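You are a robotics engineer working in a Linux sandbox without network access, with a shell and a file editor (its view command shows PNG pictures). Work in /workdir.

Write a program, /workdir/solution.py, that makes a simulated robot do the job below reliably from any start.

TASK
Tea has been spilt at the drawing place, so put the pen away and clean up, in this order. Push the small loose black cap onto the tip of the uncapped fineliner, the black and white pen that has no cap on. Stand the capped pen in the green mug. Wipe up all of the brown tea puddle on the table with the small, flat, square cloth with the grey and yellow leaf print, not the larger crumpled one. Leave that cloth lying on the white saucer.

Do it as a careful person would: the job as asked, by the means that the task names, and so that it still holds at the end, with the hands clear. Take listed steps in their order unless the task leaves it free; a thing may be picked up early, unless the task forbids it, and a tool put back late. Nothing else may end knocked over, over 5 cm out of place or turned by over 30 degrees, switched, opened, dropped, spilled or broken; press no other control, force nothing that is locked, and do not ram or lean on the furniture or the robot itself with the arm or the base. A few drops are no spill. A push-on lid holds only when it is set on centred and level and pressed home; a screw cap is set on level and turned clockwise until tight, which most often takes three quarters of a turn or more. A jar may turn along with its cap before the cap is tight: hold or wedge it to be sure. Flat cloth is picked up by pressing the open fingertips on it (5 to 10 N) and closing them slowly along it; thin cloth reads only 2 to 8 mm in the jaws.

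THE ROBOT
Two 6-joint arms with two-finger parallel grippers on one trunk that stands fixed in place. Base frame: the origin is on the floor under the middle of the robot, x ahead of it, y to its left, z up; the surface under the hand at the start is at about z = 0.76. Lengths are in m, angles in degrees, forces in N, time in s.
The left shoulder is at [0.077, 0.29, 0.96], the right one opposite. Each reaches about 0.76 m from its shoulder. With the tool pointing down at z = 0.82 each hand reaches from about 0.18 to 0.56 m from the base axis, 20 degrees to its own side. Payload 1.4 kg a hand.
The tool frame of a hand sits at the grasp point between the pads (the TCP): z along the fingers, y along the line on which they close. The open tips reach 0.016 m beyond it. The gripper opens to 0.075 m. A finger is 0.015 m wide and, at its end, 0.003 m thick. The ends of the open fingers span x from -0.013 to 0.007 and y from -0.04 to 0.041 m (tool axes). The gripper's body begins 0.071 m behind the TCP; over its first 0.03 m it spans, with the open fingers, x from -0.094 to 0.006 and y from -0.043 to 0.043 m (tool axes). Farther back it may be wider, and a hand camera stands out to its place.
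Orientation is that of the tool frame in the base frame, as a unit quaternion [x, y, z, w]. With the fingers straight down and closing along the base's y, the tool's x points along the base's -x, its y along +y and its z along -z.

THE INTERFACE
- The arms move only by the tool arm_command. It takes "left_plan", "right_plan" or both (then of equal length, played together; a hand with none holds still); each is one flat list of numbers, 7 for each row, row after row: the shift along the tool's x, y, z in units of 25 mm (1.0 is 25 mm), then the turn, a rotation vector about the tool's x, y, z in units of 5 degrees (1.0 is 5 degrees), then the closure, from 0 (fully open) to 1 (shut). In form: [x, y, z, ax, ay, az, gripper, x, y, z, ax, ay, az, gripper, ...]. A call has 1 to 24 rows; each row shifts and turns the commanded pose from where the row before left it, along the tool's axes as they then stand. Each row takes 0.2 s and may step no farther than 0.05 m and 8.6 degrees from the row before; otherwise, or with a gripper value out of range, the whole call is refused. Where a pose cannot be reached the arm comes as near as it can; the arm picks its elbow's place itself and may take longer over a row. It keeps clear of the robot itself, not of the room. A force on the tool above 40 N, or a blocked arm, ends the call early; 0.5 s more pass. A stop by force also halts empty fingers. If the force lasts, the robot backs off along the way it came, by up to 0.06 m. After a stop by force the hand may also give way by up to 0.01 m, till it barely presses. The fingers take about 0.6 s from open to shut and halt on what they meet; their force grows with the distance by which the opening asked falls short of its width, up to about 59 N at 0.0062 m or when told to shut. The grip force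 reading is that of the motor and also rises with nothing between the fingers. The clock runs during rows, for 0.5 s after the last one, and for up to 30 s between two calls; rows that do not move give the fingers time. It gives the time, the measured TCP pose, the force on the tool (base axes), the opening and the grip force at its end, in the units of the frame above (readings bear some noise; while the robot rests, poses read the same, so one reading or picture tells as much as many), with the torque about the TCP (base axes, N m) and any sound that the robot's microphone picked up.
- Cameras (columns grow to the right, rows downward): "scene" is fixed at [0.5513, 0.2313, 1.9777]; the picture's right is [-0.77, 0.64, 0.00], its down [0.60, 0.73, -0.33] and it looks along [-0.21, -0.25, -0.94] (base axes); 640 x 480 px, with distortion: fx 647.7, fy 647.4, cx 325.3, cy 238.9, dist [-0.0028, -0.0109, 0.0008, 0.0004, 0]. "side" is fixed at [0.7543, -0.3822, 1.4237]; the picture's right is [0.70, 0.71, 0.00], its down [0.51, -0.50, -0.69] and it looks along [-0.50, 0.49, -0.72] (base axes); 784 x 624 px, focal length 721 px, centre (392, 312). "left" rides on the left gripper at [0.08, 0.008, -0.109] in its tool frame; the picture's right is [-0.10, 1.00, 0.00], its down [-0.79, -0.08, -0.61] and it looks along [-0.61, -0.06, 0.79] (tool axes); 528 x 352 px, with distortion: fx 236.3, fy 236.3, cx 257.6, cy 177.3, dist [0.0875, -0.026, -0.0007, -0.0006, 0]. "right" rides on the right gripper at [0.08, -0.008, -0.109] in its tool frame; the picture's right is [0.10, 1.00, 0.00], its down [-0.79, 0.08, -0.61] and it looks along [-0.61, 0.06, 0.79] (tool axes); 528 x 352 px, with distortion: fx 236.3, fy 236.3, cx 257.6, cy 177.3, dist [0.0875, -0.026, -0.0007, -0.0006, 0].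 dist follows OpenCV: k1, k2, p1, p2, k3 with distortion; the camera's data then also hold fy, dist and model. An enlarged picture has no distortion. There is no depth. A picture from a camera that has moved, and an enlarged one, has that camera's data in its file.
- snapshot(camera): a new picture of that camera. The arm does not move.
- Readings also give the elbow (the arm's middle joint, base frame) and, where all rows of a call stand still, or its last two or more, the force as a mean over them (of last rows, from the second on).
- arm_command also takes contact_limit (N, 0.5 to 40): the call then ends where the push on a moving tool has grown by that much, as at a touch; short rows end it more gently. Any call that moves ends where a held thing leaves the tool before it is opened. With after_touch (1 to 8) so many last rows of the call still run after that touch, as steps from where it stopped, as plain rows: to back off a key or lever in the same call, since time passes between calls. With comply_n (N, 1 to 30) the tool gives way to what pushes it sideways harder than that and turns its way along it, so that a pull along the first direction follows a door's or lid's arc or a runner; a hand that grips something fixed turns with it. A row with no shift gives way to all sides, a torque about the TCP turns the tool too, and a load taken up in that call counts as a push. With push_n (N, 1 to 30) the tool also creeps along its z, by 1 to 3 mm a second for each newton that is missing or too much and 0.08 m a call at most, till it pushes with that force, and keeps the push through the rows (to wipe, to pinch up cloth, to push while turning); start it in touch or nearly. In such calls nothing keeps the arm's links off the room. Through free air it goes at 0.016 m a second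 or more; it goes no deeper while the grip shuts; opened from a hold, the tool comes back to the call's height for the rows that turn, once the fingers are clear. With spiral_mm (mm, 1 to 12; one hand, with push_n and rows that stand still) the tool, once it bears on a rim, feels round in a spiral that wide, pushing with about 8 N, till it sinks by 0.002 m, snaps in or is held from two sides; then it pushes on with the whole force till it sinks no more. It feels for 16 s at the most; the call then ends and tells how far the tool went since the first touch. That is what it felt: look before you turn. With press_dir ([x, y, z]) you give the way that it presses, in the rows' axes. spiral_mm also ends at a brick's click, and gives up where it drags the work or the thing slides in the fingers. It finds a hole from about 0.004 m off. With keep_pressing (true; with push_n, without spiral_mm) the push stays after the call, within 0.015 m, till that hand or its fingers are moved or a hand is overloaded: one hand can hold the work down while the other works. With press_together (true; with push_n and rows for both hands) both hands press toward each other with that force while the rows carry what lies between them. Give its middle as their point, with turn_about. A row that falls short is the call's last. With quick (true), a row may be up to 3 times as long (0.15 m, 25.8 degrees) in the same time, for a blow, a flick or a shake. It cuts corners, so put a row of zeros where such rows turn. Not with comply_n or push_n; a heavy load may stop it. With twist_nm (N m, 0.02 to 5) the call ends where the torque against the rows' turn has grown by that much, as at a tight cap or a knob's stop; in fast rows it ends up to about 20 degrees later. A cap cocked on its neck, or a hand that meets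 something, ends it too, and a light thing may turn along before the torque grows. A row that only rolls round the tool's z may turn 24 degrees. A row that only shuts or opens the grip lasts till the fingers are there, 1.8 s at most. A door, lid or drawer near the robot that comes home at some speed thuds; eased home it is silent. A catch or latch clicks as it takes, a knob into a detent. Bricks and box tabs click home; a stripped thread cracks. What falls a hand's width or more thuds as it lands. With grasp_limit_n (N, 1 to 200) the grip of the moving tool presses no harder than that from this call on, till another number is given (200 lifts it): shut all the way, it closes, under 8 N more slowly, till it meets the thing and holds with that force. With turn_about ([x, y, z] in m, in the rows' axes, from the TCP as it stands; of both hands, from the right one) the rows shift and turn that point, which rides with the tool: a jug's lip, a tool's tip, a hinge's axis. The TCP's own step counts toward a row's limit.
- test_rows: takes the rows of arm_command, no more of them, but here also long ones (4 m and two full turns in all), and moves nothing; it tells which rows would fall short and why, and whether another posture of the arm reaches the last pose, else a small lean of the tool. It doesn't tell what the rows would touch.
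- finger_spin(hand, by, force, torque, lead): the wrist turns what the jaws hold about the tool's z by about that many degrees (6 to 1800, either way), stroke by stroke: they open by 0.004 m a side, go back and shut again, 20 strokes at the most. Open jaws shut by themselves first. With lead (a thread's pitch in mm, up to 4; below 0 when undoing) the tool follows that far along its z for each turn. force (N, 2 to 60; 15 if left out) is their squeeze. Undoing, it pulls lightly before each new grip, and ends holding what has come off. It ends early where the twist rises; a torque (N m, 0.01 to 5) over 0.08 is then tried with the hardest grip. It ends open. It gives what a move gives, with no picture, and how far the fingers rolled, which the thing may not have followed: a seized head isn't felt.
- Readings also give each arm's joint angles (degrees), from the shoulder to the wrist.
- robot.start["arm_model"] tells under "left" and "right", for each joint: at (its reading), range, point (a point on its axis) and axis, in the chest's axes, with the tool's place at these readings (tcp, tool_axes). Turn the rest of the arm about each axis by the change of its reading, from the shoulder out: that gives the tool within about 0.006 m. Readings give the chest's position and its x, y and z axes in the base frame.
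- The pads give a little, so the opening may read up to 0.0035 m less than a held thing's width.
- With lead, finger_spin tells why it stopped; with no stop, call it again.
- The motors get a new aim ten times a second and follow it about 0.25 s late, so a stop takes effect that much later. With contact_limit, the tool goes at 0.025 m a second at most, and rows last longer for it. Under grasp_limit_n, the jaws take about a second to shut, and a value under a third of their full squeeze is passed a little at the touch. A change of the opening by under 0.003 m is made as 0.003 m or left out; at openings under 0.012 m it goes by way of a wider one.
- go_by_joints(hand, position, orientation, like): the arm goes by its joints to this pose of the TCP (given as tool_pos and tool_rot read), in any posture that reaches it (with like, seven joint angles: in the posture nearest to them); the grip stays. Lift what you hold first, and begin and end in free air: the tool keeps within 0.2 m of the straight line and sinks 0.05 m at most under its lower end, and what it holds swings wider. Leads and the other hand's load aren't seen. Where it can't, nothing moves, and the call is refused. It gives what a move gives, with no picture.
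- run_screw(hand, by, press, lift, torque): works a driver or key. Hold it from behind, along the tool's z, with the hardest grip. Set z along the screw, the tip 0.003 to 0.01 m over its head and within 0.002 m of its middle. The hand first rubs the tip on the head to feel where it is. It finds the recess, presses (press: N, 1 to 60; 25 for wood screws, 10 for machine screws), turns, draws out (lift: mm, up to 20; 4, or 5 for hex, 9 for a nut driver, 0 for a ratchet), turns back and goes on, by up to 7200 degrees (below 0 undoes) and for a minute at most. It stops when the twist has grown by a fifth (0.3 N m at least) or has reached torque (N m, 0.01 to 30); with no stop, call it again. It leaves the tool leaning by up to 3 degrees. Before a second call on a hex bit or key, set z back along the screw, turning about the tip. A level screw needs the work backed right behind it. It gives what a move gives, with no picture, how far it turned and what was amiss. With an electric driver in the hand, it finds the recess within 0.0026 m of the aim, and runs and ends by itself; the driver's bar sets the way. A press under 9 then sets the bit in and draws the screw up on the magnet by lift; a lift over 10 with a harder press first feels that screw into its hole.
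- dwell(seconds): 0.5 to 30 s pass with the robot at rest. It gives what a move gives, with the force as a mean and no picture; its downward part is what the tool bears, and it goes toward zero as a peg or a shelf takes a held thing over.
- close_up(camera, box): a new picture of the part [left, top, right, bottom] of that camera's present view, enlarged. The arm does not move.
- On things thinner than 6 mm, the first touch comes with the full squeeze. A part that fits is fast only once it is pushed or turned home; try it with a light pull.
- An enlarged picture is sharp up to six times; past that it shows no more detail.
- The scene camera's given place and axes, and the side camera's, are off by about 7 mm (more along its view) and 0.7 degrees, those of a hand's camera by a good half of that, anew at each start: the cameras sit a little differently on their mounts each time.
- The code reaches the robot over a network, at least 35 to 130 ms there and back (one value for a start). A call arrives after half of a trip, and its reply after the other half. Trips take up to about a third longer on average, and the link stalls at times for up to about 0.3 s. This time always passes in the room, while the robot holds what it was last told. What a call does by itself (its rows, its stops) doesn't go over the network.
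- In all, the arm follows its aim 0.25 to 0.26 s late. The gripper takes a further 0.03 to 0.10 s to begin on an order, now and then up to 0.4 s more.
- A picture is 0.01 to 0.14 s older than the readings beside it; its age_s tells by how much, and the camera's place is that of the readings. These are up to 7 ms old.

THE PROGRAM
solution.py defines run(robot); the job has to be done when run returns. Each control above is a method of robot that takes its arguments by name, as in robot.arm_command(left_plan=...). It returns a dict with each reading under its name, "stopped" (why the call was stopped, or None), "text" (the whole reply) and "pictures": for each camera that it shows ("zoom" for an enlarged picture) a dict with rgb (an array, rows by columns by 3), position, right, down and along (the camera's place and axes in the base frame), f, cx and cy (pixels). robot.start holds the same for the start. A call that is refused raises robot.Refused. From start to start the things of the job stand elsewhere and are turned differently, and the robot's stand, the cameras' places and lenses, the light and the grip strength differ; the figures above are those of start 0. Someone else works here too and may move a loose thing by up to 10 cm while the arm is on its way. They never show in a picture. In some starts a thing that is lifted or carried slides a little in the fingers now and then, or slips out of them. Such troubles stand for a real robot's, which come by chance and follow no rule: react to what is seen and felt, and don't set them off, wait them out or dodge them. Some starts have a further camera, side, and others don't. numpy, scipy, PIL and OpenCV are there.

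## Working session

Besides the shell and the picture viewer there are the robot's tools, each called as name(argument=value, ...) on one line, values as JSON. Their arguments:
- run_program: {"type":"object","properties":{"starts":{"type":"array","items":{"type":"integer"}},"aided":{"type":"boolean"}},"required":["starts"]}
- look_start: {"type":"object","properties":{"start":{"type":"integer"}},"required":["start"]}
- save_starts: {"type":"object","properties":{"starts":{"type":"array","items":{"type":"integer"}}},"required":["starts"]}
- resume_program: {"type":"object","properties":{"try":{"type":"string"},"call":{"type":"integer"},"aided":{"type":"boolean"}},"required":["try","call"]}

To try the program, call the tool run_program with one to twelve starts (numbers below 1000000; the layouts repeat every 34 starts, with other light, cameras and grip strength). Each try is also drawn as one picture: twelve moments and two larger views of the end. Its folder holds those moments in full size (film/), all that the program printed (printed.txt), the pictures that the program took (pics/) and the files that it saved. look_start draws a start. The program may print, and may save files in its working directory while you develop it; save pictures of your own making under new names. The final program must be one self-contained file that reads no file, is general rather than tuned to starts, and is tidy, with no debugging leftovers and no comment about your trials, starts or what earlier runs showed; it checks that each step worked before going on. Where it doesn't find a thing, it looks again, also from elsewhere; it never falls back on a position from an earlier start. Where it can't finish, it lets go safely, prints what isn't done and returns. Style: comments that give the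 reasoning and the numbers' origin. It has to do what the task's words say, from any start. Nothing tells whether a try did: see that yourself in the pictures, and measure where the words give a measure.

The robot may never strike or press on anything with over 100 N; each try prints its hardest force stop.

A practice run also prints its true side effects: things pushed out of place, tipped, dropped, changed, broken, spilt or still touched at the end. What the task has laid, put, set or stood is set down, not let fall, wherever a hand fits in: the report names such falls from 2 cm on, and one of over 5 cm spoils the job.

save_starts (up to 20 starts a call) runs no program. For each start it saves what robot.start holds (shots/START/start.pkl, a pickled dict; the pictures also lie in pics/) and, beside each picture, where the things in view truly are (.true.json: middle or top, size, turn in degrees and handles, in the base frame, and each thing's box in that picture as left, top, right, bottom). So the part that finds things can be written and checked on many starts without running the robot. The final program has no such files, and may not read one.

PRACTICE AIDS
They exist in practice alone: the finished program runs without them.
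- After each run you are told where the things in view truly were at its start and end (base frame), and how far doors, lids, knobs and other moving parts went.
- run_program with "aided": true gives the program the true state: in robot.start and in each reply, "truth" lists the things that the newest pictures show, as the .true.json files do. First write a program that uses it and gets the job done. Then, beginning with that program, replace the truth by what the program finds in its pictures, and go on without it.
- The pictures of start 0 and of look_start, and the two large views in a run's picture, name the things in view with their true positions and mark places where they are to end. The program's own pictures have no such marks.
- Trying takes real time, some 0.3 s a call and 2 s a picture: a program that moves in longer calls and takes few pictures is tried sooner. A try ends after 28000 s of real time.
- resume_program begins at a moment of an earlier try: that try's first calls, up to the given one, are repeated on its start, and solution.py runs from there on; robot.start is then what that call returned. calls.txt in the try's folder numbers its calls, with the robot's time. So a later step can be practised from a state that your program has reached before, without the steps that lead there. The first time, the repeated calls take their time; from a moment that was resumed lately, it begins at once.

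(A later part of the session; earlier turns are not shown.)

View /workdir/v/a.png

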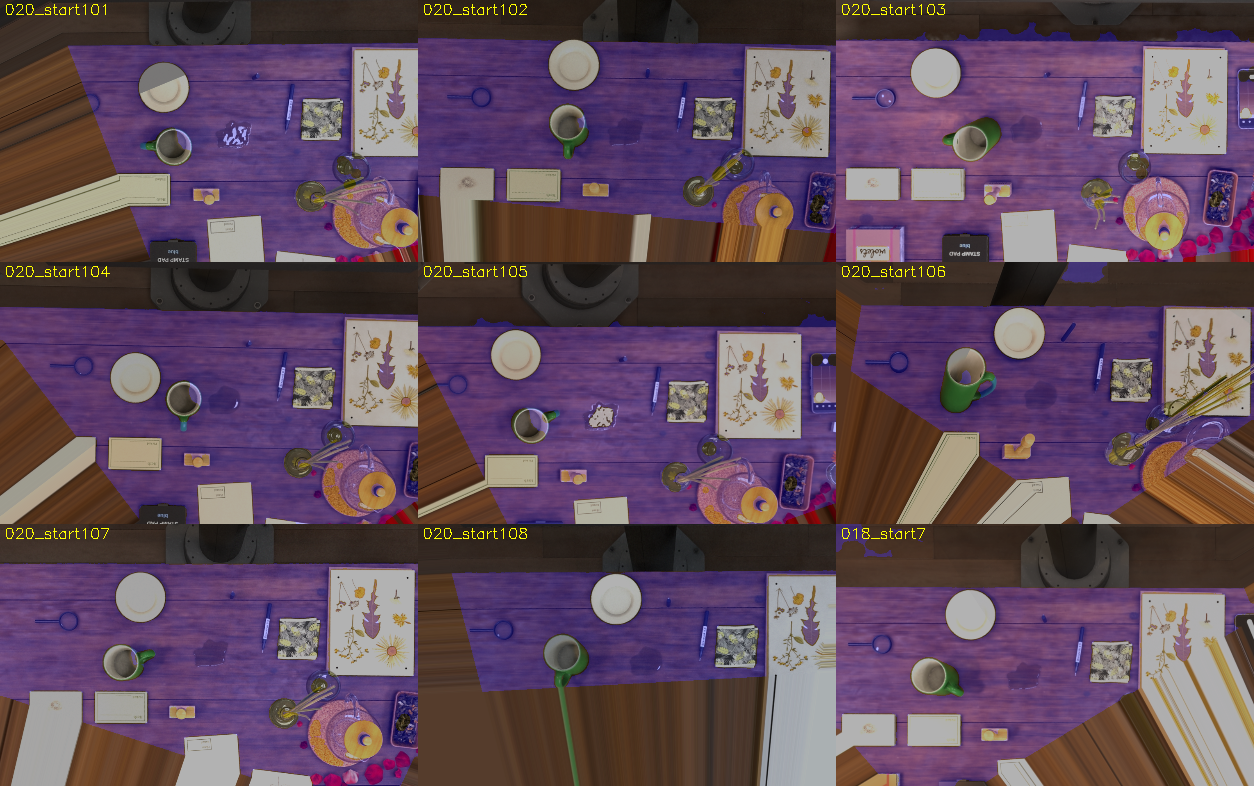

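run_program(starts=[319,320,322,323,324,326,327,329,330,331,332,333])

```text
start 319: the program ran to its end; ended at 287 s after 169 calls; force stops 0; side effects: none; picture: runs/023_start319/film.png
truly, at the start (base frame, m): 0.5 mm fineliner pen middle [0.416, 0.134, 0.765], turned -99.0 degrees; mug top [0.5, -0.15, 0.767], turned -90.0 degrees; leaf print cloth middle [0.442, 0.213, 0.763], its own corners [[0.397, 0.265, 0.762], [0.392, 0.255, 0.766], [0.488, 0.256, 0.766], [0.493, 0.254, 0.762]], 55% lying open; saucer middle [0.37, -0.215, 0.769], turned -87.0 degrees; pen cap middle [0.339, 0.05, 0.779], turned -90.0 degrees; mug middle [0.5, -0.168, 0.807], turned -90.0 degrees; pressed cranesbill middle [0.343, 0.326, 0.773], turned -90.0 degrees; pressed rock rose middle [0.323, 0.356, 0.773], turned -90.0 degrees; pressed flowering sprig middle [0.443, 0.338, 0.773], turned -90.0 degrees; magnifying glass middle [0.4, -0.379, 0.764], turned -90.0 degrees; round glass cup middle [0.557, 0.264, 0.794], turned -48.0 degrees; lemongrass bunch middle [0.592, 0.199, 0.875], turned -90.0 degrees; pressed dandelion leaf middle [0.371, 0.385, 0.773], turned -90.0 degrees; flower press board middle [0.396, 0.381, 0.766], turned -91.0 degrees; blotting board middle [0.404, 0.388, 0.772], turned -90.0 degrees; lemongrass vase middle [0.622, 0.172, 0.796], turned -90.0 degrees
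truly, at the end (base frame, m): 0.5 mm fineliner pen middle [0.497, -0.163, 0.822], turned -35.0 degrees; mug top [0.5, -0.15, 0.767], turned -90.0 degrees; leaf print cloth middle [0.372, -0.216, 0.78], its own corners [[0.389, -0.187, 0.767], [0.372, -0.163, 0.777], [0.412, -0.238, 0.784], [0.391, -0.241, 0.768]], 27% lying open; saucer middle [0.37, -0.215, 0.769], turned -87.0 degrees; pressed seed head middle [0.344, 0.445, 0.773], turned -90.0 degrees; pressed dandelion middle [0.398, 0.457, 0.773], turned -90.0 degrees; mobile phone middle [0.397, 0.553, 0.764], turned -89.0 degrees; pressed rock rose middle [0.323, 0.356, 0.773], turned -90.0 degrees; pressed dandelion leaf middle [0.371, 0.385, 0.773], turned -90.0 degrees; blotting board middle [0.404, 0.388, 0.772], turned -90.0 degrees; 0.3 mm fineliner pen middle [0.415, 0.64, 0.765], turned -101.0 degrees; flower press board middle [0.396, 0.381, 0.766], turned -91.0 degrees; pressed cranesbill middle [0.343, 0.326, 0.773], turned -90.0 degrees; magnifying glass middle [0.4, -0.379, 0.764], turned -90.0 degrees; magnifying glass middle [0.45, 0.608, 0.764], turned -5.0 degrees; pencil middle [0.441, 0.645, 0.764], turned 79.0 degrees
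truly, parts that move: phone side button slides from 0 (shut) to 1 (open) mm: -0 at the start, -0 to -0 on the way, -0 at the end; ink pad lid turns from 0 (shut) to 170 (open) degrees: -0 at the start, -0 to -0 on the way, -0 at the end
[64 85s]   entry failed [ 4.7  8.3 -2. ]
Not done: nothing
[169 286s] tea [0, 0] cpu 44

start 320: the program ran to its end; ended at 265 s after 144 calls; force stops 0; side effects: none; picture: runs/023_start320/film.png
truly, at the start (base frame, m): 0.5 mm fineliner pen middle [0.366, 0.134, 0.765], turned -99.0 degrees; mug top [0.426, -0.202, 0.767], turned 80.0 degrees; leaf print cloth middle [0.392, 0.213, 0.763], its own corners [[0.347, 0.265, 0.762], [0.342, 0.255, 0.766], [0.438, 0.256, 0.766], [0.443, 0.254, 0.762]], 55% lying open; saucer middle [0.284, -0.077, 0.769], turned -55.0 degrees; mug middle [0.429, -0.184, 0.807], turned 80.0 degrees; pen cap middle [0.289, 0.05, 0.779], turned -90.0 degrees; pressed cranesbill middle [0.293, 0.326, 0.773], turned -90.0 degrees; round glass cup middle [0.507, 0.264, 0.794], turned -48.0 degrees; pressed flowering sprig middle [0.393, 0.338, 0.773], turned -90.0 degrees; lemongrass bunch middle [0.542, 0.199, 0.875], turned -90.0 degrees; pressed rock rose middle [0.273, 0.356, 0.773], turned -90.0 degrees; lemongrass vase middle [0.572, 0.172, 0.796], turned -90.0 degrees; flower press board middle [0.346, 0.381, 0.766], turned -91.0 degrees; pressed dandelion leaf middle [0.321, 0.385, 0.773], turned -90.0 degrees; blotting board middle [0.354, 0.388, 0.772], turned -90.0 degrees; rubber stamp middle [0.57, -0.07, 0.799], turned -90.0 degrees
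truly, at the end (base frame, m): 0.5 mm fineliner pen middle [0.363, 0.089, 0.765], turned -76.0 degrees; leaf print cloth middle [0.288, -0.076, 0.782], its own corners [[0.299, -0.046, 0.769], [0.295, -0.033, 0.774], [0.326, -0.088, 0.776], [0.325, -0.085, 0.773]], 22% lying open; saucer middle [0.284, -0.077, 0.769], turned -55.0 degrees; pressed seed head middle [0.294, 0.445, 0.773], turned -90.0 degrees; pressed dandelion middle [0.347, 0.457, 0.773], turned -90.0 degrees; pressed rock rose middle [0.273, 0.356, 0.773], turned -90.0 degrees; pressed dandelion leaf middle [0.321, 0.385, 0.773], turned -90.0 degrees; blotting board middle [0.354, 0.388, 0.772], turned -90.0 degrees; flower press board middle [0.346, 0.381, 0.766], turned -91.0 degrees; magnifying glass middle [0.35, -0.379, 0.764], turned -90.0 degrees; pressed cranesbill middle [0.293, 0.326, 0.773], turned -90.0 degrees; pressed daisy middle [0.423, 0.434, 0.774], turned -90.0 degrees; pencil middle [0.439, -0.55, 0.764], turned -90.0 degrees; pressed flowering sprig middle [0.393, 0.338, 0.773], turned -90.0 degrees; pen cap middle [0.309, -0.198, 0.779], turned 11.0 degrees; tea ball's hook middle [0.532, -0.62, 0.762], turned -90.0 degrees
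truly, parts that move: ink pad lid turns from 0 (shut) to 170 (open) degrees: -0 at the start, -0 to -0 on the way, -0 at the end
[72 103s] While capping the pen, the cap is not seen where the hand should hold it.
[79 110s] While capping the pen, the cap lies out of reach.
[80 114s] While capping the pen, the cap lies out of reach.
[81 117s] While capping the pen, the cap lies out of reach.
[82 121s] While capping the pen, the cap lies out of reach.
[83 124s] While capping the pen, the cap lies out of reach.
Not done: capping the pen, standing the pen in the mug
[144 264s] tea [0, 0] cpu 50

start 322: the program ran to its end; ended at 264 s after 145 calls; force stops 0; side effects: none; picture: runs/023_start322/film.png
truly, at the start (base frame, m): 0.5 mm fineliner pen middle [0.466, 0.084, 0.765], turned -99.0 degrees; leaf print cloth middle [0.492, 0.163, 0.763], its own corners [[0.447, 0.215, 0.762], [0.442, 0.205, 0.766], [0.538, 0.206, 0.766], [0.543, 0.204, 0.762]], 55% lying open; saucer middle [0.375, -0.12, 0.769], turned 169.0 degrees; pressed seed head middle [0.394, 0.395, 0.773], turned -90.0 degrees; pen cap middle [0.389, 0.0, 0.779], turned -90.0 degrees; pressed dandelion middle [0.447, 0.407, 0.773], turned -90.0 degrees; pressed rock rose middle [0.373, 0.306, 0.773], turned -90.0 degrees; mobile phone middle [0.447, 0.503, 0.764], turned -89.0 degrees; mug middle [0.533, -0.211, 0.807], turned -96.0 degrees; pressed dandelion leaf middle [0.421, 0.335, 0.773], turned -90.0 degrees; blotting board middle [0.454, 0.338, 0.772], turned -90.0 degrees; flower press board middle [0.446, 0.331, 0.766], turned -91.0 degrees; pressed cranesbill middle [0.393, 0.276, 0.773], turned -90.0 degrees; 0.3 mm fineliner pen middle [0.465, 0.59, 0.765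], turned -101.0 degrees; magnifying glass middle [0.5, 0.558, 0.764], turned -5.0 degrees; pressed daisy middle [0.523, 0.384, 0.774], turned -90.0 degrees
truly, at the end (base frame, m): 0.5 mm fineliner pen middle [0.527, -0.207, 0.824], turned -32.0 degrees; mug top [0.535, -0.193, 0.767], turned -96.0 degrees; leaf print cloth middle [0.373, -0.12, 0.78], its own corners [[0.369, -0.088, 0.774], [0.383, -0.072, 0.775], [0.42, -0.123, 0.774], [0.41, -0.126, 0.767]], 24% lying open; saucer middle [0.375, -0.12, 0.769], turned 169.0 degrees; pressed seed head middle [0.394, 0.395, 0.773], turned -90.0 degrees; mobile phone middle [0.447, 0.503, 0.764], turned -89.0 degrees; magnifying glass middle [0.45, -0.429, 0.764], turned -90.0 degrees; pressed dandelion middle [0.447, 0.407, 0.773], turned -90.0 degrees; pressed rock rose middle [0.373, 0.306, 0.773], turned -90.0 degrees; pressed dandelion leaf middle [0.421, 0.335, 0.773], turned -90.0 degrees; blotting board middle [0.454, 0.338, 0.772], turned -90.0 degrees; flower press board middle [0.446, 0.331, 0.766], turned -91.0 degrees; pressed cranesbill middle [0.393, 0.276, 0.773], turned -90.0 degrees; pencil middle [0.539, -0.6, 0.764], turned -90.0 degrees; pressed daisy middle [0.523, 0.384, 0.774], turned -90.0 degrees; pen cap middle [0.514, -0.227, 0.876], turned -61.0 degrees
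truly, parts that move: ink pad lid turns from 0 (shut) to 170 (open) degrees: -0 at the start, -0 to -0 on the way, -0 at the end
Not done: nothing
[145 264s] tea [882, 0] cpu 39

start 323: the program ran to its end; ended at 244 s after 133 calls; force stops 0; side effects: none; picture: runs/023_start323/film.png
truly, at the start (base frame, m): 0.5 mm fineliner pen middle [0.466, 0.034, 0.765], turned -99.0 degrees; mug top [0.53, -0.35, 0.767], turned -169.0 degrees; leaf print cloth middle [0.492, 0.113, 0.763], its own corners [[0.447, 0.165, 0.762], [0.442, 0.155, 0.766], [0.538, 0.156, 0.766], [0.543, 0.154, 0.762]], 55% lying open; saucer middle [0.385, -0.187, 0.769], turned 169.0 degrees; pressed seed head middle [0.394, 0.345, 0.773], turned -90.0 degrees; pressed dandelion middle [0.448, 0.357, 0.773], turned -90.0 degrees; mobile phone middle [0.447, 0.453, 0.764], turned -89.0 degrees; pressed rock rose middle [0.373, 0.256, 0.773], turned -90.0 degrees; pressed dandelion leaf middle [0.421, 0.285, 0.773], turned -90.0 degrees; blotting board middle [0.454, 0.288, 0.772], turned -90.0 degrees; pen cap middle [0.389, -0.05, 0.779], turned -90.0 degrees; 0.3 mm fineliner pen middle [0.465, 0.54, 0.765], turned -101.0 degrees; flower press board middle [0.446, 0.281, 0.766], turned -91.0 degrees; mug middle [0.512, -0.354, 0.807], turned -169.0 degrees; magnifying glass middle [0.5, 0.508, 0.764], turned -5.0 degrees; pressed cranesbill middle [0.393, 0.226, 0.773], turned -90.0 degrees
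truly, at the end (base frame, m): 0.5 mm fineliner pen middle [0.517, -0.357, 0.823], turned -24.0 degrees; mug top [0.53, -0.35, 0.767], turned -169.0 degrees; leaf print cloth middle [0.384, -0.184, 0.779], its own corners [[0.401, -0.155, 0.768], [0.377, -0.149, 0.771], [0.442, -0.174, 0.78], [0.435, -0.182, 0.776]], 26% lying open; saucer middle [0.385, -0.187, 0.769], turned 169.0 degrees; 0.3 mm fineliner pen middle [0.465, 0.54, 0.765], turned -101.0 degrees; mobile phone middle [0.447, 0.453, 0.764], turned -89.0 degrees; pressed seed head middle [0.394, 0.345, 0.773], turned -90.0 degrees; magnifying glass middle [0.45, -0.479, 0.764], turned -90.0 degrees; pen cap middle [0.499, -0.376, 0.873], turned -64.0 degrees; magnifying glass middle [0.5, 0.508, 0.764], turned -5.0 degrees; pressed dandelion middle [0.448, 0.357, 0.773], turned -90.0 degrees; pencil middle [0.491, 0.545, 0.764], turned 79.0 degrees; pressed rock rose middle [0.373, 0.256, 0.773], turned -90.0 degrees; pressed dandelion leaf middle [0.421, 0.285, 0.773], turned -90.0 degrees; blotting board middle [0.454, 0.288, 0.772], turned -90.0 degrees; flower press board middle [0.446, 0.281, 0.766], turned -91.0 degrees
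truly, parts that move: ink pad lid turns from 0 (shut) to 170 (open) degrees: -0 at the start, -0 to -0 on the way, -0 at the end
Not done: nothing
[133 243s] tea [259, 0] cpu 42

start 324: the program ran to its end; ended at 268 s after 141 calls; force stops 0; side effects: none; picture: runs/023_start324/film.png
truly, at the start (base frame, m): 0.5 mm fineliner pen middle [0.466, 0.084, 0.765], turned -99.0 degrees; mug top [0.532, -0.171, 0.767], turned -73.0 degrees; leaf print cloth middle [0.492, 0.163, 0.763], its own corners [[0.447, 0.215, 0.762], [0.442, 0.205, 0.766], [0.538, 0.206, 0.766], [0.543, 0.204, 0.762]], 55% lying open; saucer middle [0.37, -0.134, 0.769], turned -29.0 degrees; pen cap middle [0.389, 0.0, 0.779], turned -90.0 degrees; pressed cranesbill middle [0.393, 0.276, 0.773], turned -90.0 degrees; mug middle [0.537, -0.188, 0.807], turned -73.0 degrees; pressed rock rose middle [0.373, 0.306, 0.773], turned -90.0 degrees; pressed dandelion leaf middle [0.421, 0.335, 0.773], turned -90.0 degrees; flower press board middle [0.446, 0.331, 0.766], turned -91.0 degrees; pressed flowering sprig middle [0.493, 0.288, 0.773], turned -90.0 degrees; blotting board middle [0.454, 0.338, 0.772], turned -90.0 degrees; pressed seed head middle [0.394, 0.395, 0.773], turned -90.0 degrees; round glass cup middle [0.607, 0.214, 0.794], turned -48.0 degrees; magnifying glass middle [0.45, -0.429, 0.764], turned -90.0 degrees; pressed dandelion middle [0.447, 0.407, 0.773], turned -90.0 degrees
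truly, at the end (base frame, m): 0.5 mm fineliner pen middle [0.523, -0.182, 0.823], turned -67.0 degrees; mug top [0.532, -0.171, 0.767], turned -73.0 degrees; leaf print cloth middle [0.377, -0.133, 0.782], its own corners [[0.365, -0.104, 0.767], [0.38, -0.092, 0.773], [0.418, -0.139, 0.775], [0.416, -0.151, 0.775]], 23% lying open; saucer middle [0.37, -0.134, 0.769], turned -29.0 degrees; pressed seed head middle [0.394, 0.395, 0.773], turned -90.0 degrees; mobile phone middle [0.447, 0.503, 0.764], turned -89.0 degrees; 0.3 mm fineliner pen middle [0.465, 0.59, 0.765], turned -101.0 degrees; pressed dandelion middle [0.447, 0.407, 0.773], turned -90.0 degrees; magnifying glass middle [0.45, -0.429, 0.764], turned -90.0 degrees; pressed rock rose middle [0.373, 0.306, 0.773], turned -90.0 degrees; magnifying glass middle [0.5, 0.558, 0.764], turned -5.0 degrees; pressed dandelion leaf middle [0.421, 0.335, 0.773], turned -90.0 degrees; pencil middle [0.491, 0.596, 0.764], turned 79.0 degrees; blotting board middle [0.454, 0.338, 0.772], turned -90.0 degrees; flower press board middle [0.446, 0.331, 0.766], turned -91.0 degrees; pressed cranesbill middle [0.393, 0.276, 0.773], turned -90.0 degrees
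truly, parts that move: phone side button slides from 0 (shut) to 1 (open) mm: -0 at the start, -0 to -0 on the way, -0 at the end; ink pad lid turns from 0 (shut) to 170 (open) degrees: -0 at the start, -0 to -0 on the way, -0 at the end
Not done: nothing
[141 266s] tea [1218, 0] cpu 40

start 326: the program ran to its end; ended at 263 s after 151 calls; force stops 0; side effects: none; picture: runs/023_start326/film.png
truly, at the start (base frame, m): 0.5 mm fineliner pen middle [0.466, 0.134, 0.765], turned -99.0 degrees; mug top [0.522, -0.183, 0.767], turned -9.0 degrees; leaf print cloth middle [0.492, 0.213, 0.763], its own corners [[0.447, 0.265, 0.762], [0.442, 0.255, 0.766], [0.538, 0.256, 0.766], [0.543, 0.254, 0.762]], 55% lying open; saucer middle [0.363, -0.079, 0.769], turned -1.0 degrees; pressed seed head middle [0.394, 0.445, 0.773], turned -90.0 degrees; pressed rock rose middle [0.373, 0.356, 0.773], turned -90.0 degrees; pen cap middle [0.389, 0.05, 0.779], turned -90.0 degrees; pressed dandelion middle [0.448, 0.457, 0.773], turned -90.0 degrees; pressed dandelion leaf middle [0.421, 0.385, 0.773], turned -90.0 degrees; pressed cranesbill middle [0.393, 0.326, 0.773], turned -90.0 degrees; mug middle [0.54, -0.186, 0.807], turned -9.0 degrees; blotting board middle [0.454, 0.388, 0.772], turned -90.0 degrees; flower press board middle [0.446, 0.381, 0.766], turned -91.0 degrees; mobile phone middle [0.447, 0.553, 0.764], turned -89.0 degrees; pressed daisy middle [0.523, 0.433, 0.774], turned -90.0 degrees; 0.3 mm fineliner pen middle [0.465, 0.64, 0.765], turned -101.0 degrees
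truly, at the end (base frame, m): 0.5 mm fineliner pen middle [0.514, -0.196, 0.824], turned -58.0 degrees; mug top [0.522, -0.183, 0.767], turned -9.0 degrees; leaf print cloth middle [0.365, -0.077, 0.779], its own corners [[0.368, -0.057, 0.771], [0.379, -0.024, 0.779], [0.412, -0.094, 0.777], [0.395, -0.098, 0.767]], 29% lying open; saucer middle [0.363, -0.079, 0.769], turned -1.0 degrees; pressed seed head middle [0.394, 0.445, 0.773], turned -90.0 degrees; pressed rock rose middle [0.373, 0.356, 0.773], turned -90.0 degrees; pressed dandelion middle [0.448, 0.457, 0.773], turned -90.0 degrees; mobile phone middle [0.447, 0.553, 0.764], turned -89.0 degrees; pressed dandelion leaf middle [0.421, 0.385, 0.773], turned -90.0 degrees; phone side button middle [0.469, 0.517, 0.765], slid to -0.0 (shut 0.0, open 0.001); pressed cranesbill middle [0.393, 0.326, 0.773], turned -90.0 degrees; blotting board middle [0.454, 0.388, 0.772], turned -90.0 degrees; flower press board middle [0.446, 0.381, 0.766], turned -91.0 degrees; magnifying glass middle [0.45, -0.379, 0.764], turned -90.0 degrees; pressed daisy middle [0.523, 0.433, 0.774], turned -90.0 degrees; pencil middle [0.539, -0.55, 0.764], turned -90.0 degrees
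truly, parts that move: phone side button slides from 0 (shut) to 1 (open) mm: -0 at the start, -0 to -0 on the way, -0 at the end; ink pad lid turns from 0 (shut) to 170 (open) degrees: -0 at the start, -0 to -0 on the way, -0 at the end
Not done: nothing
[151 262s] tea [160, 0] cpu 42

start 327: the program ran to its end; ended at 253 s after 141 calls; force stops 0; side effects: none; picture: runs/023_start327/film.png
truly, at the start (base frame, m): 0.5 mm fineliner pen middle [0.416, 0.134, 0.765], turned -99.0 degrees; mug top [0.483, -0.159, 0.767], turned -91.0 degrees; leaf print cloth middle [0.442, 0.213, 0.763], its own corners [[0.397, 0.265, 0.762], [0.392, 0.255, 0.766], [0.488, 0.256, 0.766], [0.493, 0.254, 0.762]], 55% lying open; saucer middle [0.307, -0.062, 0.769], turned 80.0 degrees; pen cap middle [0.339, 0.05, 0.779], turned -90.0 degrees; pressed cranesbill middle [0.343, 0.326, 0.773], turned -90.0 degrees; pressed rock rose middle [0.323, 0.356, 0.773], turned -90.0 degrees; mug middle [0.483, -0.177, 0.807], turned -91.0 degrees; pressed flowering sprig middle [0.443, 0.338, 0.773], turned -90.0 degrees; pressed dandelion leaf middle [0.371, 0.385, 0.773], turned -90.0 degrees; flower press board middle [0.396, 0.381, 0.766], turned -91.0 degrees; blotting board middle [0.404, 0.388, 0.772], turned -90.0 degrees; round glass cup middle [0.557, 0.264, 0.794], turned -48.0 degrees; lemongrass bunch middle [0.592, 0.199, 0.875], turned -90.0 degrees; pressed seed head middle [0.344, 0.445, 0.773], turned -90.0 degrees; lemongrass vase middle [0.622, 0.172, 0.796], turned -90.0 degrees
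truly, at the end (base frame, m): 0.5 mm fineliner pen middle [0.474, -0.173, 0.824], turned -127.0 degrees; mug top [0.483, -0.159, 0.767], turned -91.0 degrees; leaf print cloth middle [0.309, -0.063, 0.783], its own corners [[0.29, -0.023, 0.773], [0.312, -0.013, 0.777], [0.352, -0.075, 0.775], [0.339, -0.091, 0.773]], 22% lying open; saucer middle [0.307, -0.062, 0.769], turned 80.0 degrees; pressed seed head middle [0.344, 0.445, 0.773], turned -90.0 degrees; mobile phone middle [0.397, 0.553, 0.764], turned -89.0 degrees; pressed dandelion middle [0.398, 0.457, 0.773], turned -90.0 degrees; pressed rock rose middle [0.323, 0.356, 0.773], turned -90.0 degrees; pressed dandelion leaf middle [0.371, 0.385, 0.773], turned -90.0 degrees; 0.3 mm fineliner pen middle [0.415, 0.64, 0.765], turned -101.0 degrees; blotting board middle [0.404, 0.388, 0.772], turned -90.0 degrees; flower press board middle [0.396, 0.381, 0.766], turned -91.0 degrees; magnifying glass middle [0.4, -0.379, 0.764], turned -90.0 degrees; pressed cranesbill middle [0.343, 0.326, 0.773], turned -90.0 degrees; magnifying glass middle [0.45, 0.608, 0.764], turned -5.0 degrees; pencil middle [0.441, 0.645, 0.764], turned 79.0 degrees
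truly, parts that move: phone side button slides from 0 (shut) to 1 (open) mm: -0 at the start, -0 to -0 on the way, -0 at the end; ink pad lid turns from 0 (shut) to 170 (open) degrees: -0 at the start, -0 to -0 on the way, -0 at the end
Not done: nothing
[141 251s] tea [27, 0] cpu 43

start 329: the program ran to its end; ended at 270 s after 150 calls; force stops 0; side effects: none; picture: runs/023_start329/film.png
truly, at the start (base frame, m): 0.5 mm fineliner pen middle [0.466, 0.034, 0.765], turned -99.0 degrees; mug top [0.558, -0.233, 0.767], turned -80.0 degrees; leaf print cloth middle [0.492, 0.113, 0.763], its own corners [[0.447, 0.165, 0.762], [0.442, 0.155, 0.766], [0.538, 0.156, 0.766], [0.543, 0.154, 0.762]], 55% lying open; saucer middle [0.389, -0.254, 0.769], turned -38.0 degrees; pen cap middle [0.389, -0.05, 0.779], turned -90.0 degrees; pressed cranesbill middle [0.393, 0.226, 0.773], turned -90.0 degrees; pressed rock rose middle [0.373, 0.256, 0.773], turned -90.0 degrees; pressed dandelion leaf middle [0.421, 0.285, 0.773], turned -90.0 degrees; flower press board middle [0.446, 0.281, 0.766], turned -91.0 degrees; pressed flowering sprig middle [0.493, 0.238, 0.773], turned -90.0 degrees; blotting board middle [0.454, 0.288, 0.772], turned -90.0 degrees; pressed seed head middle [0.394, 0.345, 0.773], turned -90.0 degrees; round glass cup middle [0.607, 0.164, 0.794], turned -48.0 degrees; mug middle [0.561, -0.251, 0.807], turned -80.0 degrees; pressed dandelion middle [0.448, 0.357, 0.773], turned -90.0 degrees; lemongrass bunch middle [0.642, 0.099, 0.875], turned -90.0 degrees
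truly, at the end (base frame, m): 0.5 mm fineliner pen middle [0.55, -0.245, 0.823], turned -31.0 degrees; mug top [0.558, -0.233, 0.767], turned -80.0 degrees; leaf print cloth middle [0.389, -0.252, 0.782], its own corners [[0.354, -0.255, 0.767], [0.352, -0.237, 0.772], [0.435, -0.22, 0.781], [0.437, -0.222, 0.779]], 22% lying open; saucer middle [0.389, -0.254, 0.769], turned -38.0 degrees; magnifying glass middle [0.45, -0.479, 0.764], turned -90.0 degrees; mobile phone middle [0.447, 0.453, 0.764], turned -89.0 degrees; 0.3 mm fineliner pen middle [0.465, 0.54, 0.765], turned -101.0 degrees; pressed seed head middle [0.394, 0.345, 0.773], turned -90.0 degrees; pressed dandelion middle [0.448, 0.357, 0.773], turned -90.0 degrees; magnifying glass middle [0.5, 0.508, 0.764], turned -5.0 degrees; pencil middle [0.491, 0.545, 0.764], turned 79.0 degrees; pressed rock rose middle [0.373, 0.256, 0.773], turned -90.0 degrees; pen cap middle [0.521, 0.529, 0.766], turned -101.0 degrees; pressed dandelion leaf middle [0.421, 0.285, 0.773], turned -90.0 degrees; lavender sketch middle [0.494, 0.648, 0.76], its own corners [[0.416, 0.74, 0.76], [0.386, 0.595, 0.76], [0.572, 0.556, 0.76], [0.602, 0.701, 0.76]], 100% lying open; blotting board middle [0.454, 0.288, 0.772], turned -90.0 degrees
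truly, parts that move: phone side button slides from 0 (shut) to 1 (open) mm: -0 at the start, -0 to -0 on the way, -0 at the end; ink pad lid turns from 0 (shut) to 170 (open) degrees: -0 at the start, -0 to -0 on the way, -0 at the end
Not done: nothing
[150 269s] tea [74, 0] cpu 42

start 330: the program ran to its end; ended at 268 s after 154 calls; force stops 0; side effects: none; picture: runs/023_start330/film.png
truly, at the start (base frame, m): 0.5 mm fineliner pen middle [0.416, 0.084, 0.765], turned -99.0 degrees; mug top [0.509, -0.298, 0.767], turned -178.0 degrees; leaf print cloth middle [0.442, 0.163, 0.763], its own corners [[0.397, 0.215, 0.762], [0.392, 0.205, 0.766], [0.488, 0.206, 0.766], [0.493, 0.204, 0.762]], 55% lying open; saucer middle [0.317, -0.245, 0.769], turned -33.0 degrees; pen cap middle [0.339, 0.0, 0.779], turned -90.0 degrees; mug middle [0.491, -0.299, 0.807], turned -178.0 degrees; magnifying glass middle [0.4, -0.429, 0.764], turned -90.0 degrees; pressed cranesbill middle [0.343, 0.276, 0.773], turned -90.0 degrees; pressed rock rose middle [0.323, 0.306, 0.773], turned -90.0 degrees; pressed flowering sprig middle [0.443, 0.288, 0.773], turned -90.0 degrees; pressed dandelion leaf middle [0.371, 0.335, 0.773], turned -90.0 degrees; flower press board middle [0.396, 0.331, 0.766], turned -91.0 degrees; pad of herb labels middle [0.61, -0.27, 0.764], turned -90.0 degrees; blotting board middle [0.404, 0.338, 0.772], turned -90.0 degrees; rubber stamp middle [0.62, -0.12, 0.799], turned -90.0 degrees; round glass cup middle [0.557, 0.214, 0.794], turned -48.0 degrees
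truly, at the end (base frame, m): 0.5 mm fineliner pen middle [0.498, -0.31, 0.824], turned -47.0 degrees; mug top [0.509, -0.298, 0.767], turned -178.0 degrees; leaf print cloth middle [0.314, -0.241, 0.783], its own corners [[0.313, -0.213, 0.767], [0.311, -0.209, 0.767], [0.369, -0.228, 0.778], [0.358, -0.219, 0.775]], 22% lying open; saucer middle [0.317, -0.245, 0.769], turned -33.0 degrees; pressed seed head middle [0.344, 0.395, 0.773], turned -90.0 degrees; mobile phone middle [0.397, 0.503, 0.764], turned -89.0 degrees; pressed dandelion middle [0.398, 0.407, 0.773], turned -90.0 degrees; 0.3 mm fineliner pen middle [0.415, 0.59, 0.765], turned -101.0 degrees; pressed rock rose middle [0.323, 0.306, 0.773], turned -90.0 degrees; magnifying glass middle [0.4, -0.429, 0.764], turned -90.0 degrees; magnifying glass middle [0.45, 0.558, 0.764], turned -5.0 degrees; pressed dandelion leaf middle [0.371, 0.335, 0.773], turned -90.0 degrees; blotting board middle [0.404, 0.338, 0.772], turned -90.0 degrees; flower press board middle [0.396, 0.331, 0.766], turned -91.0 degrees; pencil middle [0.441, 0.595, 0.764], turned 79.0 degrees; pressed cranesbill middle [0.343, 0.276, 0.773], turned -90.0 degrees
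truly, parts that move: phone side button slides from 0 (shut) to 1 (open) mm: -0 at the start, -0 to -0 on the way, -0 at the end; ink pad lid turns from 0 (shut) to 170 (open) degrees: -0 at the start, -0 to -0 on the way, -0 at the end
Not done: nothing
[154 267s] tea [65, 0] cpu 43

start 331: the program ran to its end; ended at 254 s after 149 calls; force stops 0; side effects: none; picture: runs/023_start331/film.png
truly, at the start (base frame, m): 0.5 mm fineliner pen middle [0.416, 0.084, 0.765], turned -99.0 degrees; mug top [0.498, -0.28, 0.767], turned -126.0 degrees; leaf print cloth middle [0.442, 0.163, 0.763], its own corners [[0.397, 0.215, 0.762], [0.392, 0.205, 0.766], [0.488, 0.206, 0.766], [0.493, 0.204, 0.762]], 55% lying open; saucer middle [0.308, -0.17, 0.769], turned 85.0 degrees; pen cap middle [0.339, 0.0, 0.779], turned -90.0 degrees; mug middle [0.488, -0.295, 0.807], turned -126.0 degrees; pressed cranesbill middle [0.343, 0.276, 0.773], turned -90.0 degrees; pressed rock rose middle [0.323, 0.306, 0.773], turned -90.0 degrees; magnifying glass middle [0.4, -0.429, 0.764], turned -90.0 degrees; pressed flowering sprig middle [0.443, 0.288, 0.773], turned -90.0 degrees; round glass cup middle [0.557, 0.214, 0.794], turned -48.0 degrees; pressed dandelion leaf middle [0.371, 0.335, 0.773], turned -90.0 degrees; flower press board middle [0.396, 0.331, 0.766], turned -91.0 degrees; lemongrass bunch middle [0.592, 0.149, 0.875], turned -90.0 degrees; blotting board middle [0.404, 0.338, 0.772], turned -90.0 degrees; rubber stamp middle [0.62, -0.12, 0.799], turned -90.0 degrees
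truly, at the end (base frame, m): 0.5 mm fineliner pen middle [0.489, -0.29, 0.823], turned -63.0 degrees; mug top [0.498, -0.28, 0.767], turned -126.0 degrees; leaf print cloth middle [0.303, -0.174, 0.776], its own corners [[0.285, -0.141, 0.767], [0.292, -0.136, 0.779], [0.347, -0.142, 0.776], [0.353, -0.158, 0.774]], 28% lying open; saucer middle [0.308, -0.17, 0.769], turned 85.0 degrees; pressed seed head middle [0.344, 0.395, 0.773], turned -90.0 degrees; mobile phone middle [0.397, 0.503, 0.764], turned -89.0 degrees; pressed dandelion middle [0.397, 0.407, 0.773], turned -90.0 degrees; 0.3 mm fineliner pen middle [0.415, 0.59, 0.765], turned -101.0 degrees; magnifying glass middle [0.4, -0.429, 0.764], turned -90.0 degrees; pressed rock rose middle [0.323, 0.306, 0.773], turned -90.0 degrees; magnifying glass middle [0.45, 0.558, 0.764], turned -5.0 degrees; pressed dandelion leaf middle [0.371, 0.335, 0.773], turned -90.0 degrees; pencil middle [0.441, 0.596, 0.764], turned 79.0 degrees; blotting board middle [0.404, 0.338, 0.772], turned -90.0 degrees; flower press board middle [0.396, 0.331, 0.766], turned -91.0 degrees; pressed cranesbill middle [0.343, 0.276, 0.773], turned -90.0 degrees
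truly, parts that move: phone side button slides from 0 (shut) to 1 (open) mm: -0 at the start, -0 to -0 on the way, -0 at the end; ink pad lid turns from 0 (shut) to 170 (open) degrees: -0 at the start, -0 to -0 on the way, -0 at the end
Not done: nothing
[149 252s] tea [80, 0] cpu 41

start 332: the program ran to its end; ended at 294 s after 181 calls; force stops 0; side effects: none; picture: runs/023_start332/film.png
truly, at the start (base frame, m): 0.5 mm fineliner pen middle [0.466, 0.134, 0.765], turned -99.0 degrees; mug top [0.529, -0.141, 0.767], turned -179.0 degrees; leaf print cloth middle [0.492, 0.213, 0.763], its own corners [[0.447, 0.265, 0.762], [0.442, 0.255, 0.766], [0.538, 0.256, 0.766], [0.543, 0.254, 0.762]], 55% lying open; saucer middle [0.357, -0.212, 0.769], turned 94.0 degrees; pen cap middle [0.389, 0.05, 0.779], turned -90.0 degrees; mug middle [0.511, -0.142, 0.807], turned -179.0 degrees; pressed cranesbill middle [0.393, 0.326, 0.773], turned -90.0 degrees; pressed rock rose middle [0.373, 0.356, 0.773], turned -90.0 degrees; pressed dandelion leaf middle [0.421, 0.385, 0.773], turned -90.0 degrees; flower press board middle [0.446, 0.381, 0.766], turned -91.0 degrees; pressed flowering sprig middle [0.493, 0.338, 0.773], turned -90.0 degrees; blotting board middle [0.454, 0.388, 0.772], turned -90.0 degrees; magnifying glass middle [0.45, -0.379, 0.764], turned -90.0 degrees; pressed seed head middle [0.394, 0.445, 0.773], turned -90.0 degrees; round glass cup middle [0.607, 0.264, 0.794], turned -48.0 degrees; pressed dandelion middle [0.448, 0.457, 0.773], turned -90.0 degrees
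truly, at the end (base frame, m): 0.5 mm fineliner pen middle [0.519, -0.152, 0.823], turned -50.0 degrees; mug top [0.529, -0.141, 0.767], turned -179.0 degrees; leaf print cloth middle [0.359, -0.216, 0.78], its own corners [[0.369, -0.198, 0.766], [0.368, -0.169, 0.773], [0.398, -0.234, 0.776], [0.394, -0.244, 0.775]], 24% lying open; saucer middle [0.357, -0.212, 0.769], turned 94.0 degrees; pressed seed head middle [0.394, 0.445, 0.773], turned -90.0 degrees; pressed rock rose middle [0.373, 0.356, 0.773], turned -90.0 degrees; pressed dandelion middle [0.448, 0.457, 0.773], turned -90.0 degrees; mobile phone middle [0.447, 0.553, 0.764], turned -89.0 degrees; pressed dandelion leaf middle [0.421, 0.385, 0.773], turned -90.0 degrees; pressed cranesbill middle [0.393, 0.326, 0.773], turned -90.0 degrees; blotting board middle [0.454, 0.388, 0.772], turned -90.0 degrees; flower press board middle [0.446, 0.381, 0.766], turned -91.0 degrees; magnifying glass middle [0.45, -0.379, 0.764], turned -90.0 degrees; pressed daisy middle [0.523, 0.433, 0.774], turned -90.0 degrees; pressed flowering sprig middle [0.493, 0.338, 0.773], turned -90.0 degrees
truly, parts that move: phone side button slides from 0 (shut) to 1 (open) mm: -0 at the start, -0 to -0 on the way, -0 at the end; ink pad lid turns from 0 (shut) to 170 (open) degrees: -0 at the start, -0 to -0 on the way, -0 at the end
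[79 100s]   entry failed [4.3 2.  0.4]
Not done: nothing
[181 293s] tea [113, 0] cpu 46

start 333: the program ran to its end; ended at 279 s after 170 calls; force stops 0; side effects: none; picture: runs/023_start333/film.png
truly, at the start (base frame, m): 0.5 mm fineliner pen middle [0.416, 0.134, 0.765], turned -99.0 degrees; mug top [0.469, -0.262, 0.767], turned 111.0 degrees; leaf print cloth middle [0.442, 0.213, 0.763], its own corners [[0.397, 0.265, 0.762], [0.392, 0.255, 0.766], [0.488, 0.256, 0.766], [0.493, 0.254, 0.762]], 55% lying open; saucer middle [0.329, -0.035, 0.769], turned 178.0 degrees; pen cap middle [0.339, 0.05, 0.779], turned -90.0 degrees; mug middle [0.463, -0.245, 0.807], turned 111.0 degrees; pressed cranesbill middle [0.343, 0.326, 0.773], turned -90.0 degrees; pressed rock rose middle [0.323, 0.356, 0.773], turned -90.0 degrees; magnifying glass middle [0.4, -0.379, 0.764], turned -90.0 degrees; pressed flowering sprig middle [0.443, 0.338, 0.773], turned -90.0 degrees; pressed dandelion leaf middle [0.371, 0.385, 0.773], turned -90.0 degrees; flower press board middle [0.396, 0.381, 0.766], turned -91.0 degrees; blotting board middle [0.404, 0.388, 0.772], turned -90.0 degrees; round glass cup middle [0.557, 0.264, 0.794], turned -48.0 degrees; rubber stamp middle [0.62, -0.07, 0.799], turned -90.0 degrees; lemongrass bunch middle [0.592, 0.199, 0.875], turned -90.0 degrees
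truly, at the end (base frame, m): 0.5 mm fineliner pen middle [0.46, -0.274, 0.823], turned -94.0 degrees; mug top [0.469, -0.262, 0.767], turned 111.0 degrees; leaf print cloth middle [0.329, -0.036, 0.782], its own corners [[0.328, -0.012, 0.766], [0.331, 0.01, 0.775], [0.372, -0.05, 0.774], [0.37, -0.059, 0.775]], 22% lying open; saucer middle [0.329, -0.035, 0.769], turned 178.0 degrees; pressed seed head middle [0.344, 0.445, 0.773], turned -90.0 degrees; pressed rock rose middle [0.323, 0.356, 0.773], turned -90.0 degrees; pressed dandelion middle [0.397, 0.457, 0.773], turned -90.0 degrees; mobile phone middle [0.397, 0.553, 0.764], turned -89.0 degrees; pressed dandelion leaf middle [0.371, 0.385, 0.773], turned -90.0 degrees; 0.3 mm fineliner pen middle [0.415, 0.64, 0.765], turned -101.0 degrees; blotting board middle [0.404, 0.388, 0.772], turned -90.0 degrees; flower press board middle [0.396, 0.381, 0.766], turned -91.0 degrees; magnifying glass middle [0.4, -0.379, 0.764], turned -90.0 degrees; pressed cranesbill middle [0.343, 0.326, 0.773], turned -90.0 degrees; magnifying glass middle [0.45, 0.608, 0.764], turned -5.0 degrees; pen cap middle [0.449, -0.296, 0.874], turned -108.0 degrees
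truly, parts that move: phone side button slides from 0 (shut) to 1 (open) mm: -0 at the start, -0 to -0 on the way, -0 at the end; ink pad lid turns from 0 (shut) to 170 (open) degrees: -0 at the start, -0 to -0 on the way, -0 at the end
Not done: nothing
[170 277s] tea [0, 0] cpu 40
```

```bash
cd /workdir; ls; ls dev src bak; wc -l src/*.py; cp -r src bak/src_023; cat runs/023_start320/fine.txt | head -80
```

```text
bak
dev
kin.py
mont.py
pics
runs
shots
solution.py
src
start0
tools_tab.py
v
bak:
src_018
src_020

dev:
an.py
build.py
crops.py
dry.py
e1.py
e10.py
e2.py
e3.py
e4.py
e5.py
e6.py
e7.py
e8.py
e9.py
ed.py
fing.py
j.py
lib0.py
off.py
plot.py
rec.py
reg.py
reg2.py
search.py
sheet.py
sim.py
t1.py
t10.py
t11.py
t12.py
t13.py
t14.py
t14b.py
t15.py
t16.py
t17.py
t17b.py
t18.py
t19.py
t19b.py
t2.py
t20.py
t21.py
t3.py
t4.py
t5.py
t6.py
t7.py
t8.py
t9.py
x.py

src:
a_base.py
b_map.py
c_rods.py
d_find.py
f_arms.py
g_eyes.py
h_room.py
j_job.py
   293 src/a_base.py
   117 src/b_map.py
   123 src/c_rods.py
   241 src/d_find.py
   282 src/f_arms.py
   127 src/g_eyes.py
   300 src/h_room.py
   602 src/j_job.py
  2085 total
[10 16s] pick pen loc True (330, 402) moved [0.1 0.1] 0.2deg c 0.63
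[12 19s] pick pen loc True (257, 320) moved [ 0.1 -0. ] 0.0deg c 0.69
[21 35s] pick cap loc True (237, 292) moved [ 0.2 -0.5] 0.0deg c 0.77
[23 38s] pick cap loc True (179, 234) moved [ 0.1 -0.1] 0.0deg c 0.79
[30 48s] meeting (array([2.02, 2.78, 1.88, 2.13, 2.05, 2.04, 2.36, 1.6 , 1.74, 1.68, 0.97, 1.8 , 1.89, 1.45]), array([1.48, 0.93, 0.78, 1.08, 2.44, 2.06, 0.93, 3.19, 1.37, 5.29, 1.  , 3.4 , 1.12, 0.97]), array([ 0.322 ,  0.0482,  0.8474, -1.0393,  0.4615, -0.5033,  2.1641]))
[39 60s]  | cap [-3.7  0.1  0.4] 0.0 c0.33 | cap [-3.9 -0.   0.7] 0.3 c0.35 | cap [0.4 0.4 0.8] 0.1 c0.94 | pen [-2.8 -2.9 -0. ] 0.0 c0.69
[39 60s] seen [-39.9  -2.   -6.3] 28.9deg 
[48 68s]  | cap [-0.2  0.   0.2] 0.0 c0.35 | cap [-0.6  0.1  1.1] 0.3 c0.37 | cap [ 0.4 -0.2  0.3] 0.0 c0.92 | pen [ 1.2  3.  -0.3] 0.2 c0.60
[48 68s] seen [-14.5   5.    2. ] 28.0deg 
[51 70s]  | cap [-0.1  0.   0.2] 0.1 c0.36 | cap [-0.4  0.   0.7] 0.4 c0.36 | cap [ 0.4 -0.6 -0.1] 0.1 c0.90 | pen [0.7 1.2 0.3] 0.2 c0.55
[51 70s] seen [-5.1  4.8  0.5] 28.4deg 
[58 76s]  | cap [-0.1 -0.1  0.2] 0.1 c0.36 | cap [-0.5 -0.   0.9] 0.4 c0.36 | cap [ 0.3 -1.  -0.6] 0.1 c0.85 | pen [ 1.  -0.2  0.9] 0.3 c0.54
[58 76s] seen [-2.   4.6 -0.9] 28.0deg 
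[59 78s] guided [ 2.5  2.5 -0.4] 27.8deg 
[60 81s] guided [6.8 2.8 0.7] 27.0deg 
[62 81s]  | cap [ 0.  -0.1 -0.2] 0.2 c0.17
[62 81s]  | cap [-0.6  0.1  0.9] 0.9 c0.17
[72 103s] While capping the pen, the cap is not seen where the hand should hold it.
[79 110s] While capping the pen, the cap lies out of reach.
[80 114s] While capping the pen, the cap lies out of reach.
[81 117s] While capping the pen, the cap lies out of reach.
[82 121s] While capping the pen, the cap lies out of reach.
[83 124s] While capping the pen, the cap lies out of reach.
[91 142s] cloth marks {'left': array([1.24, 1.43, 1.16, 1.29]), 'right': array([1.  , 1.43, 1.43, 1.01])}
[99 154s] pressed left tip [395.4 205.6 761.2] open 74.8 F [-1.1, -0.1, 8.2]
[100 165s] shut left tip [396.1 210.1 761. ] open 7.0 F [0.7, 0.2, 7.4]
[102 168s] lifted left tip [394.8 210.7 836. ] open 6.7 F [0.1, -0.4, -2.4]
[104 174s] wipe (array([1.34, 1.19]), array([1.29, 1.07, 1.  , 1.  , 1.  ]), array([-0.6705, 20.1209, -0.1489]))
[112 200s] rubbed left tip [389.7  -3.3 766.8] open 6.7 F [-1.0, 1.8, -0.2]
[116 206s] tea left 0 of 4289
[116 206s] wipe (array([1.09, 0.99]), array([1.18, 1.05, 0.99, 0.98, 0.98]), array([-0.6324, 20.6072, -0.8553]))
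[125 239s] rubbed left tip [390.7  30.6 766.3] open 6.7 F [0.4, -1.6, -0.1]
[129 246s] tea left 0 of 4289
[144 264s] cloth off the saucer by 0.008954919291322137
[144 264s] [(565, 694), (692, 824), (330, 402), (257, 320), (237, 292), (179, 234), (209, 255), (326, 396), (245, 307), (273, 324), (236, 295), (135, 171), (248, 298), (198, 247), (328, 413), (211, 273)]
```

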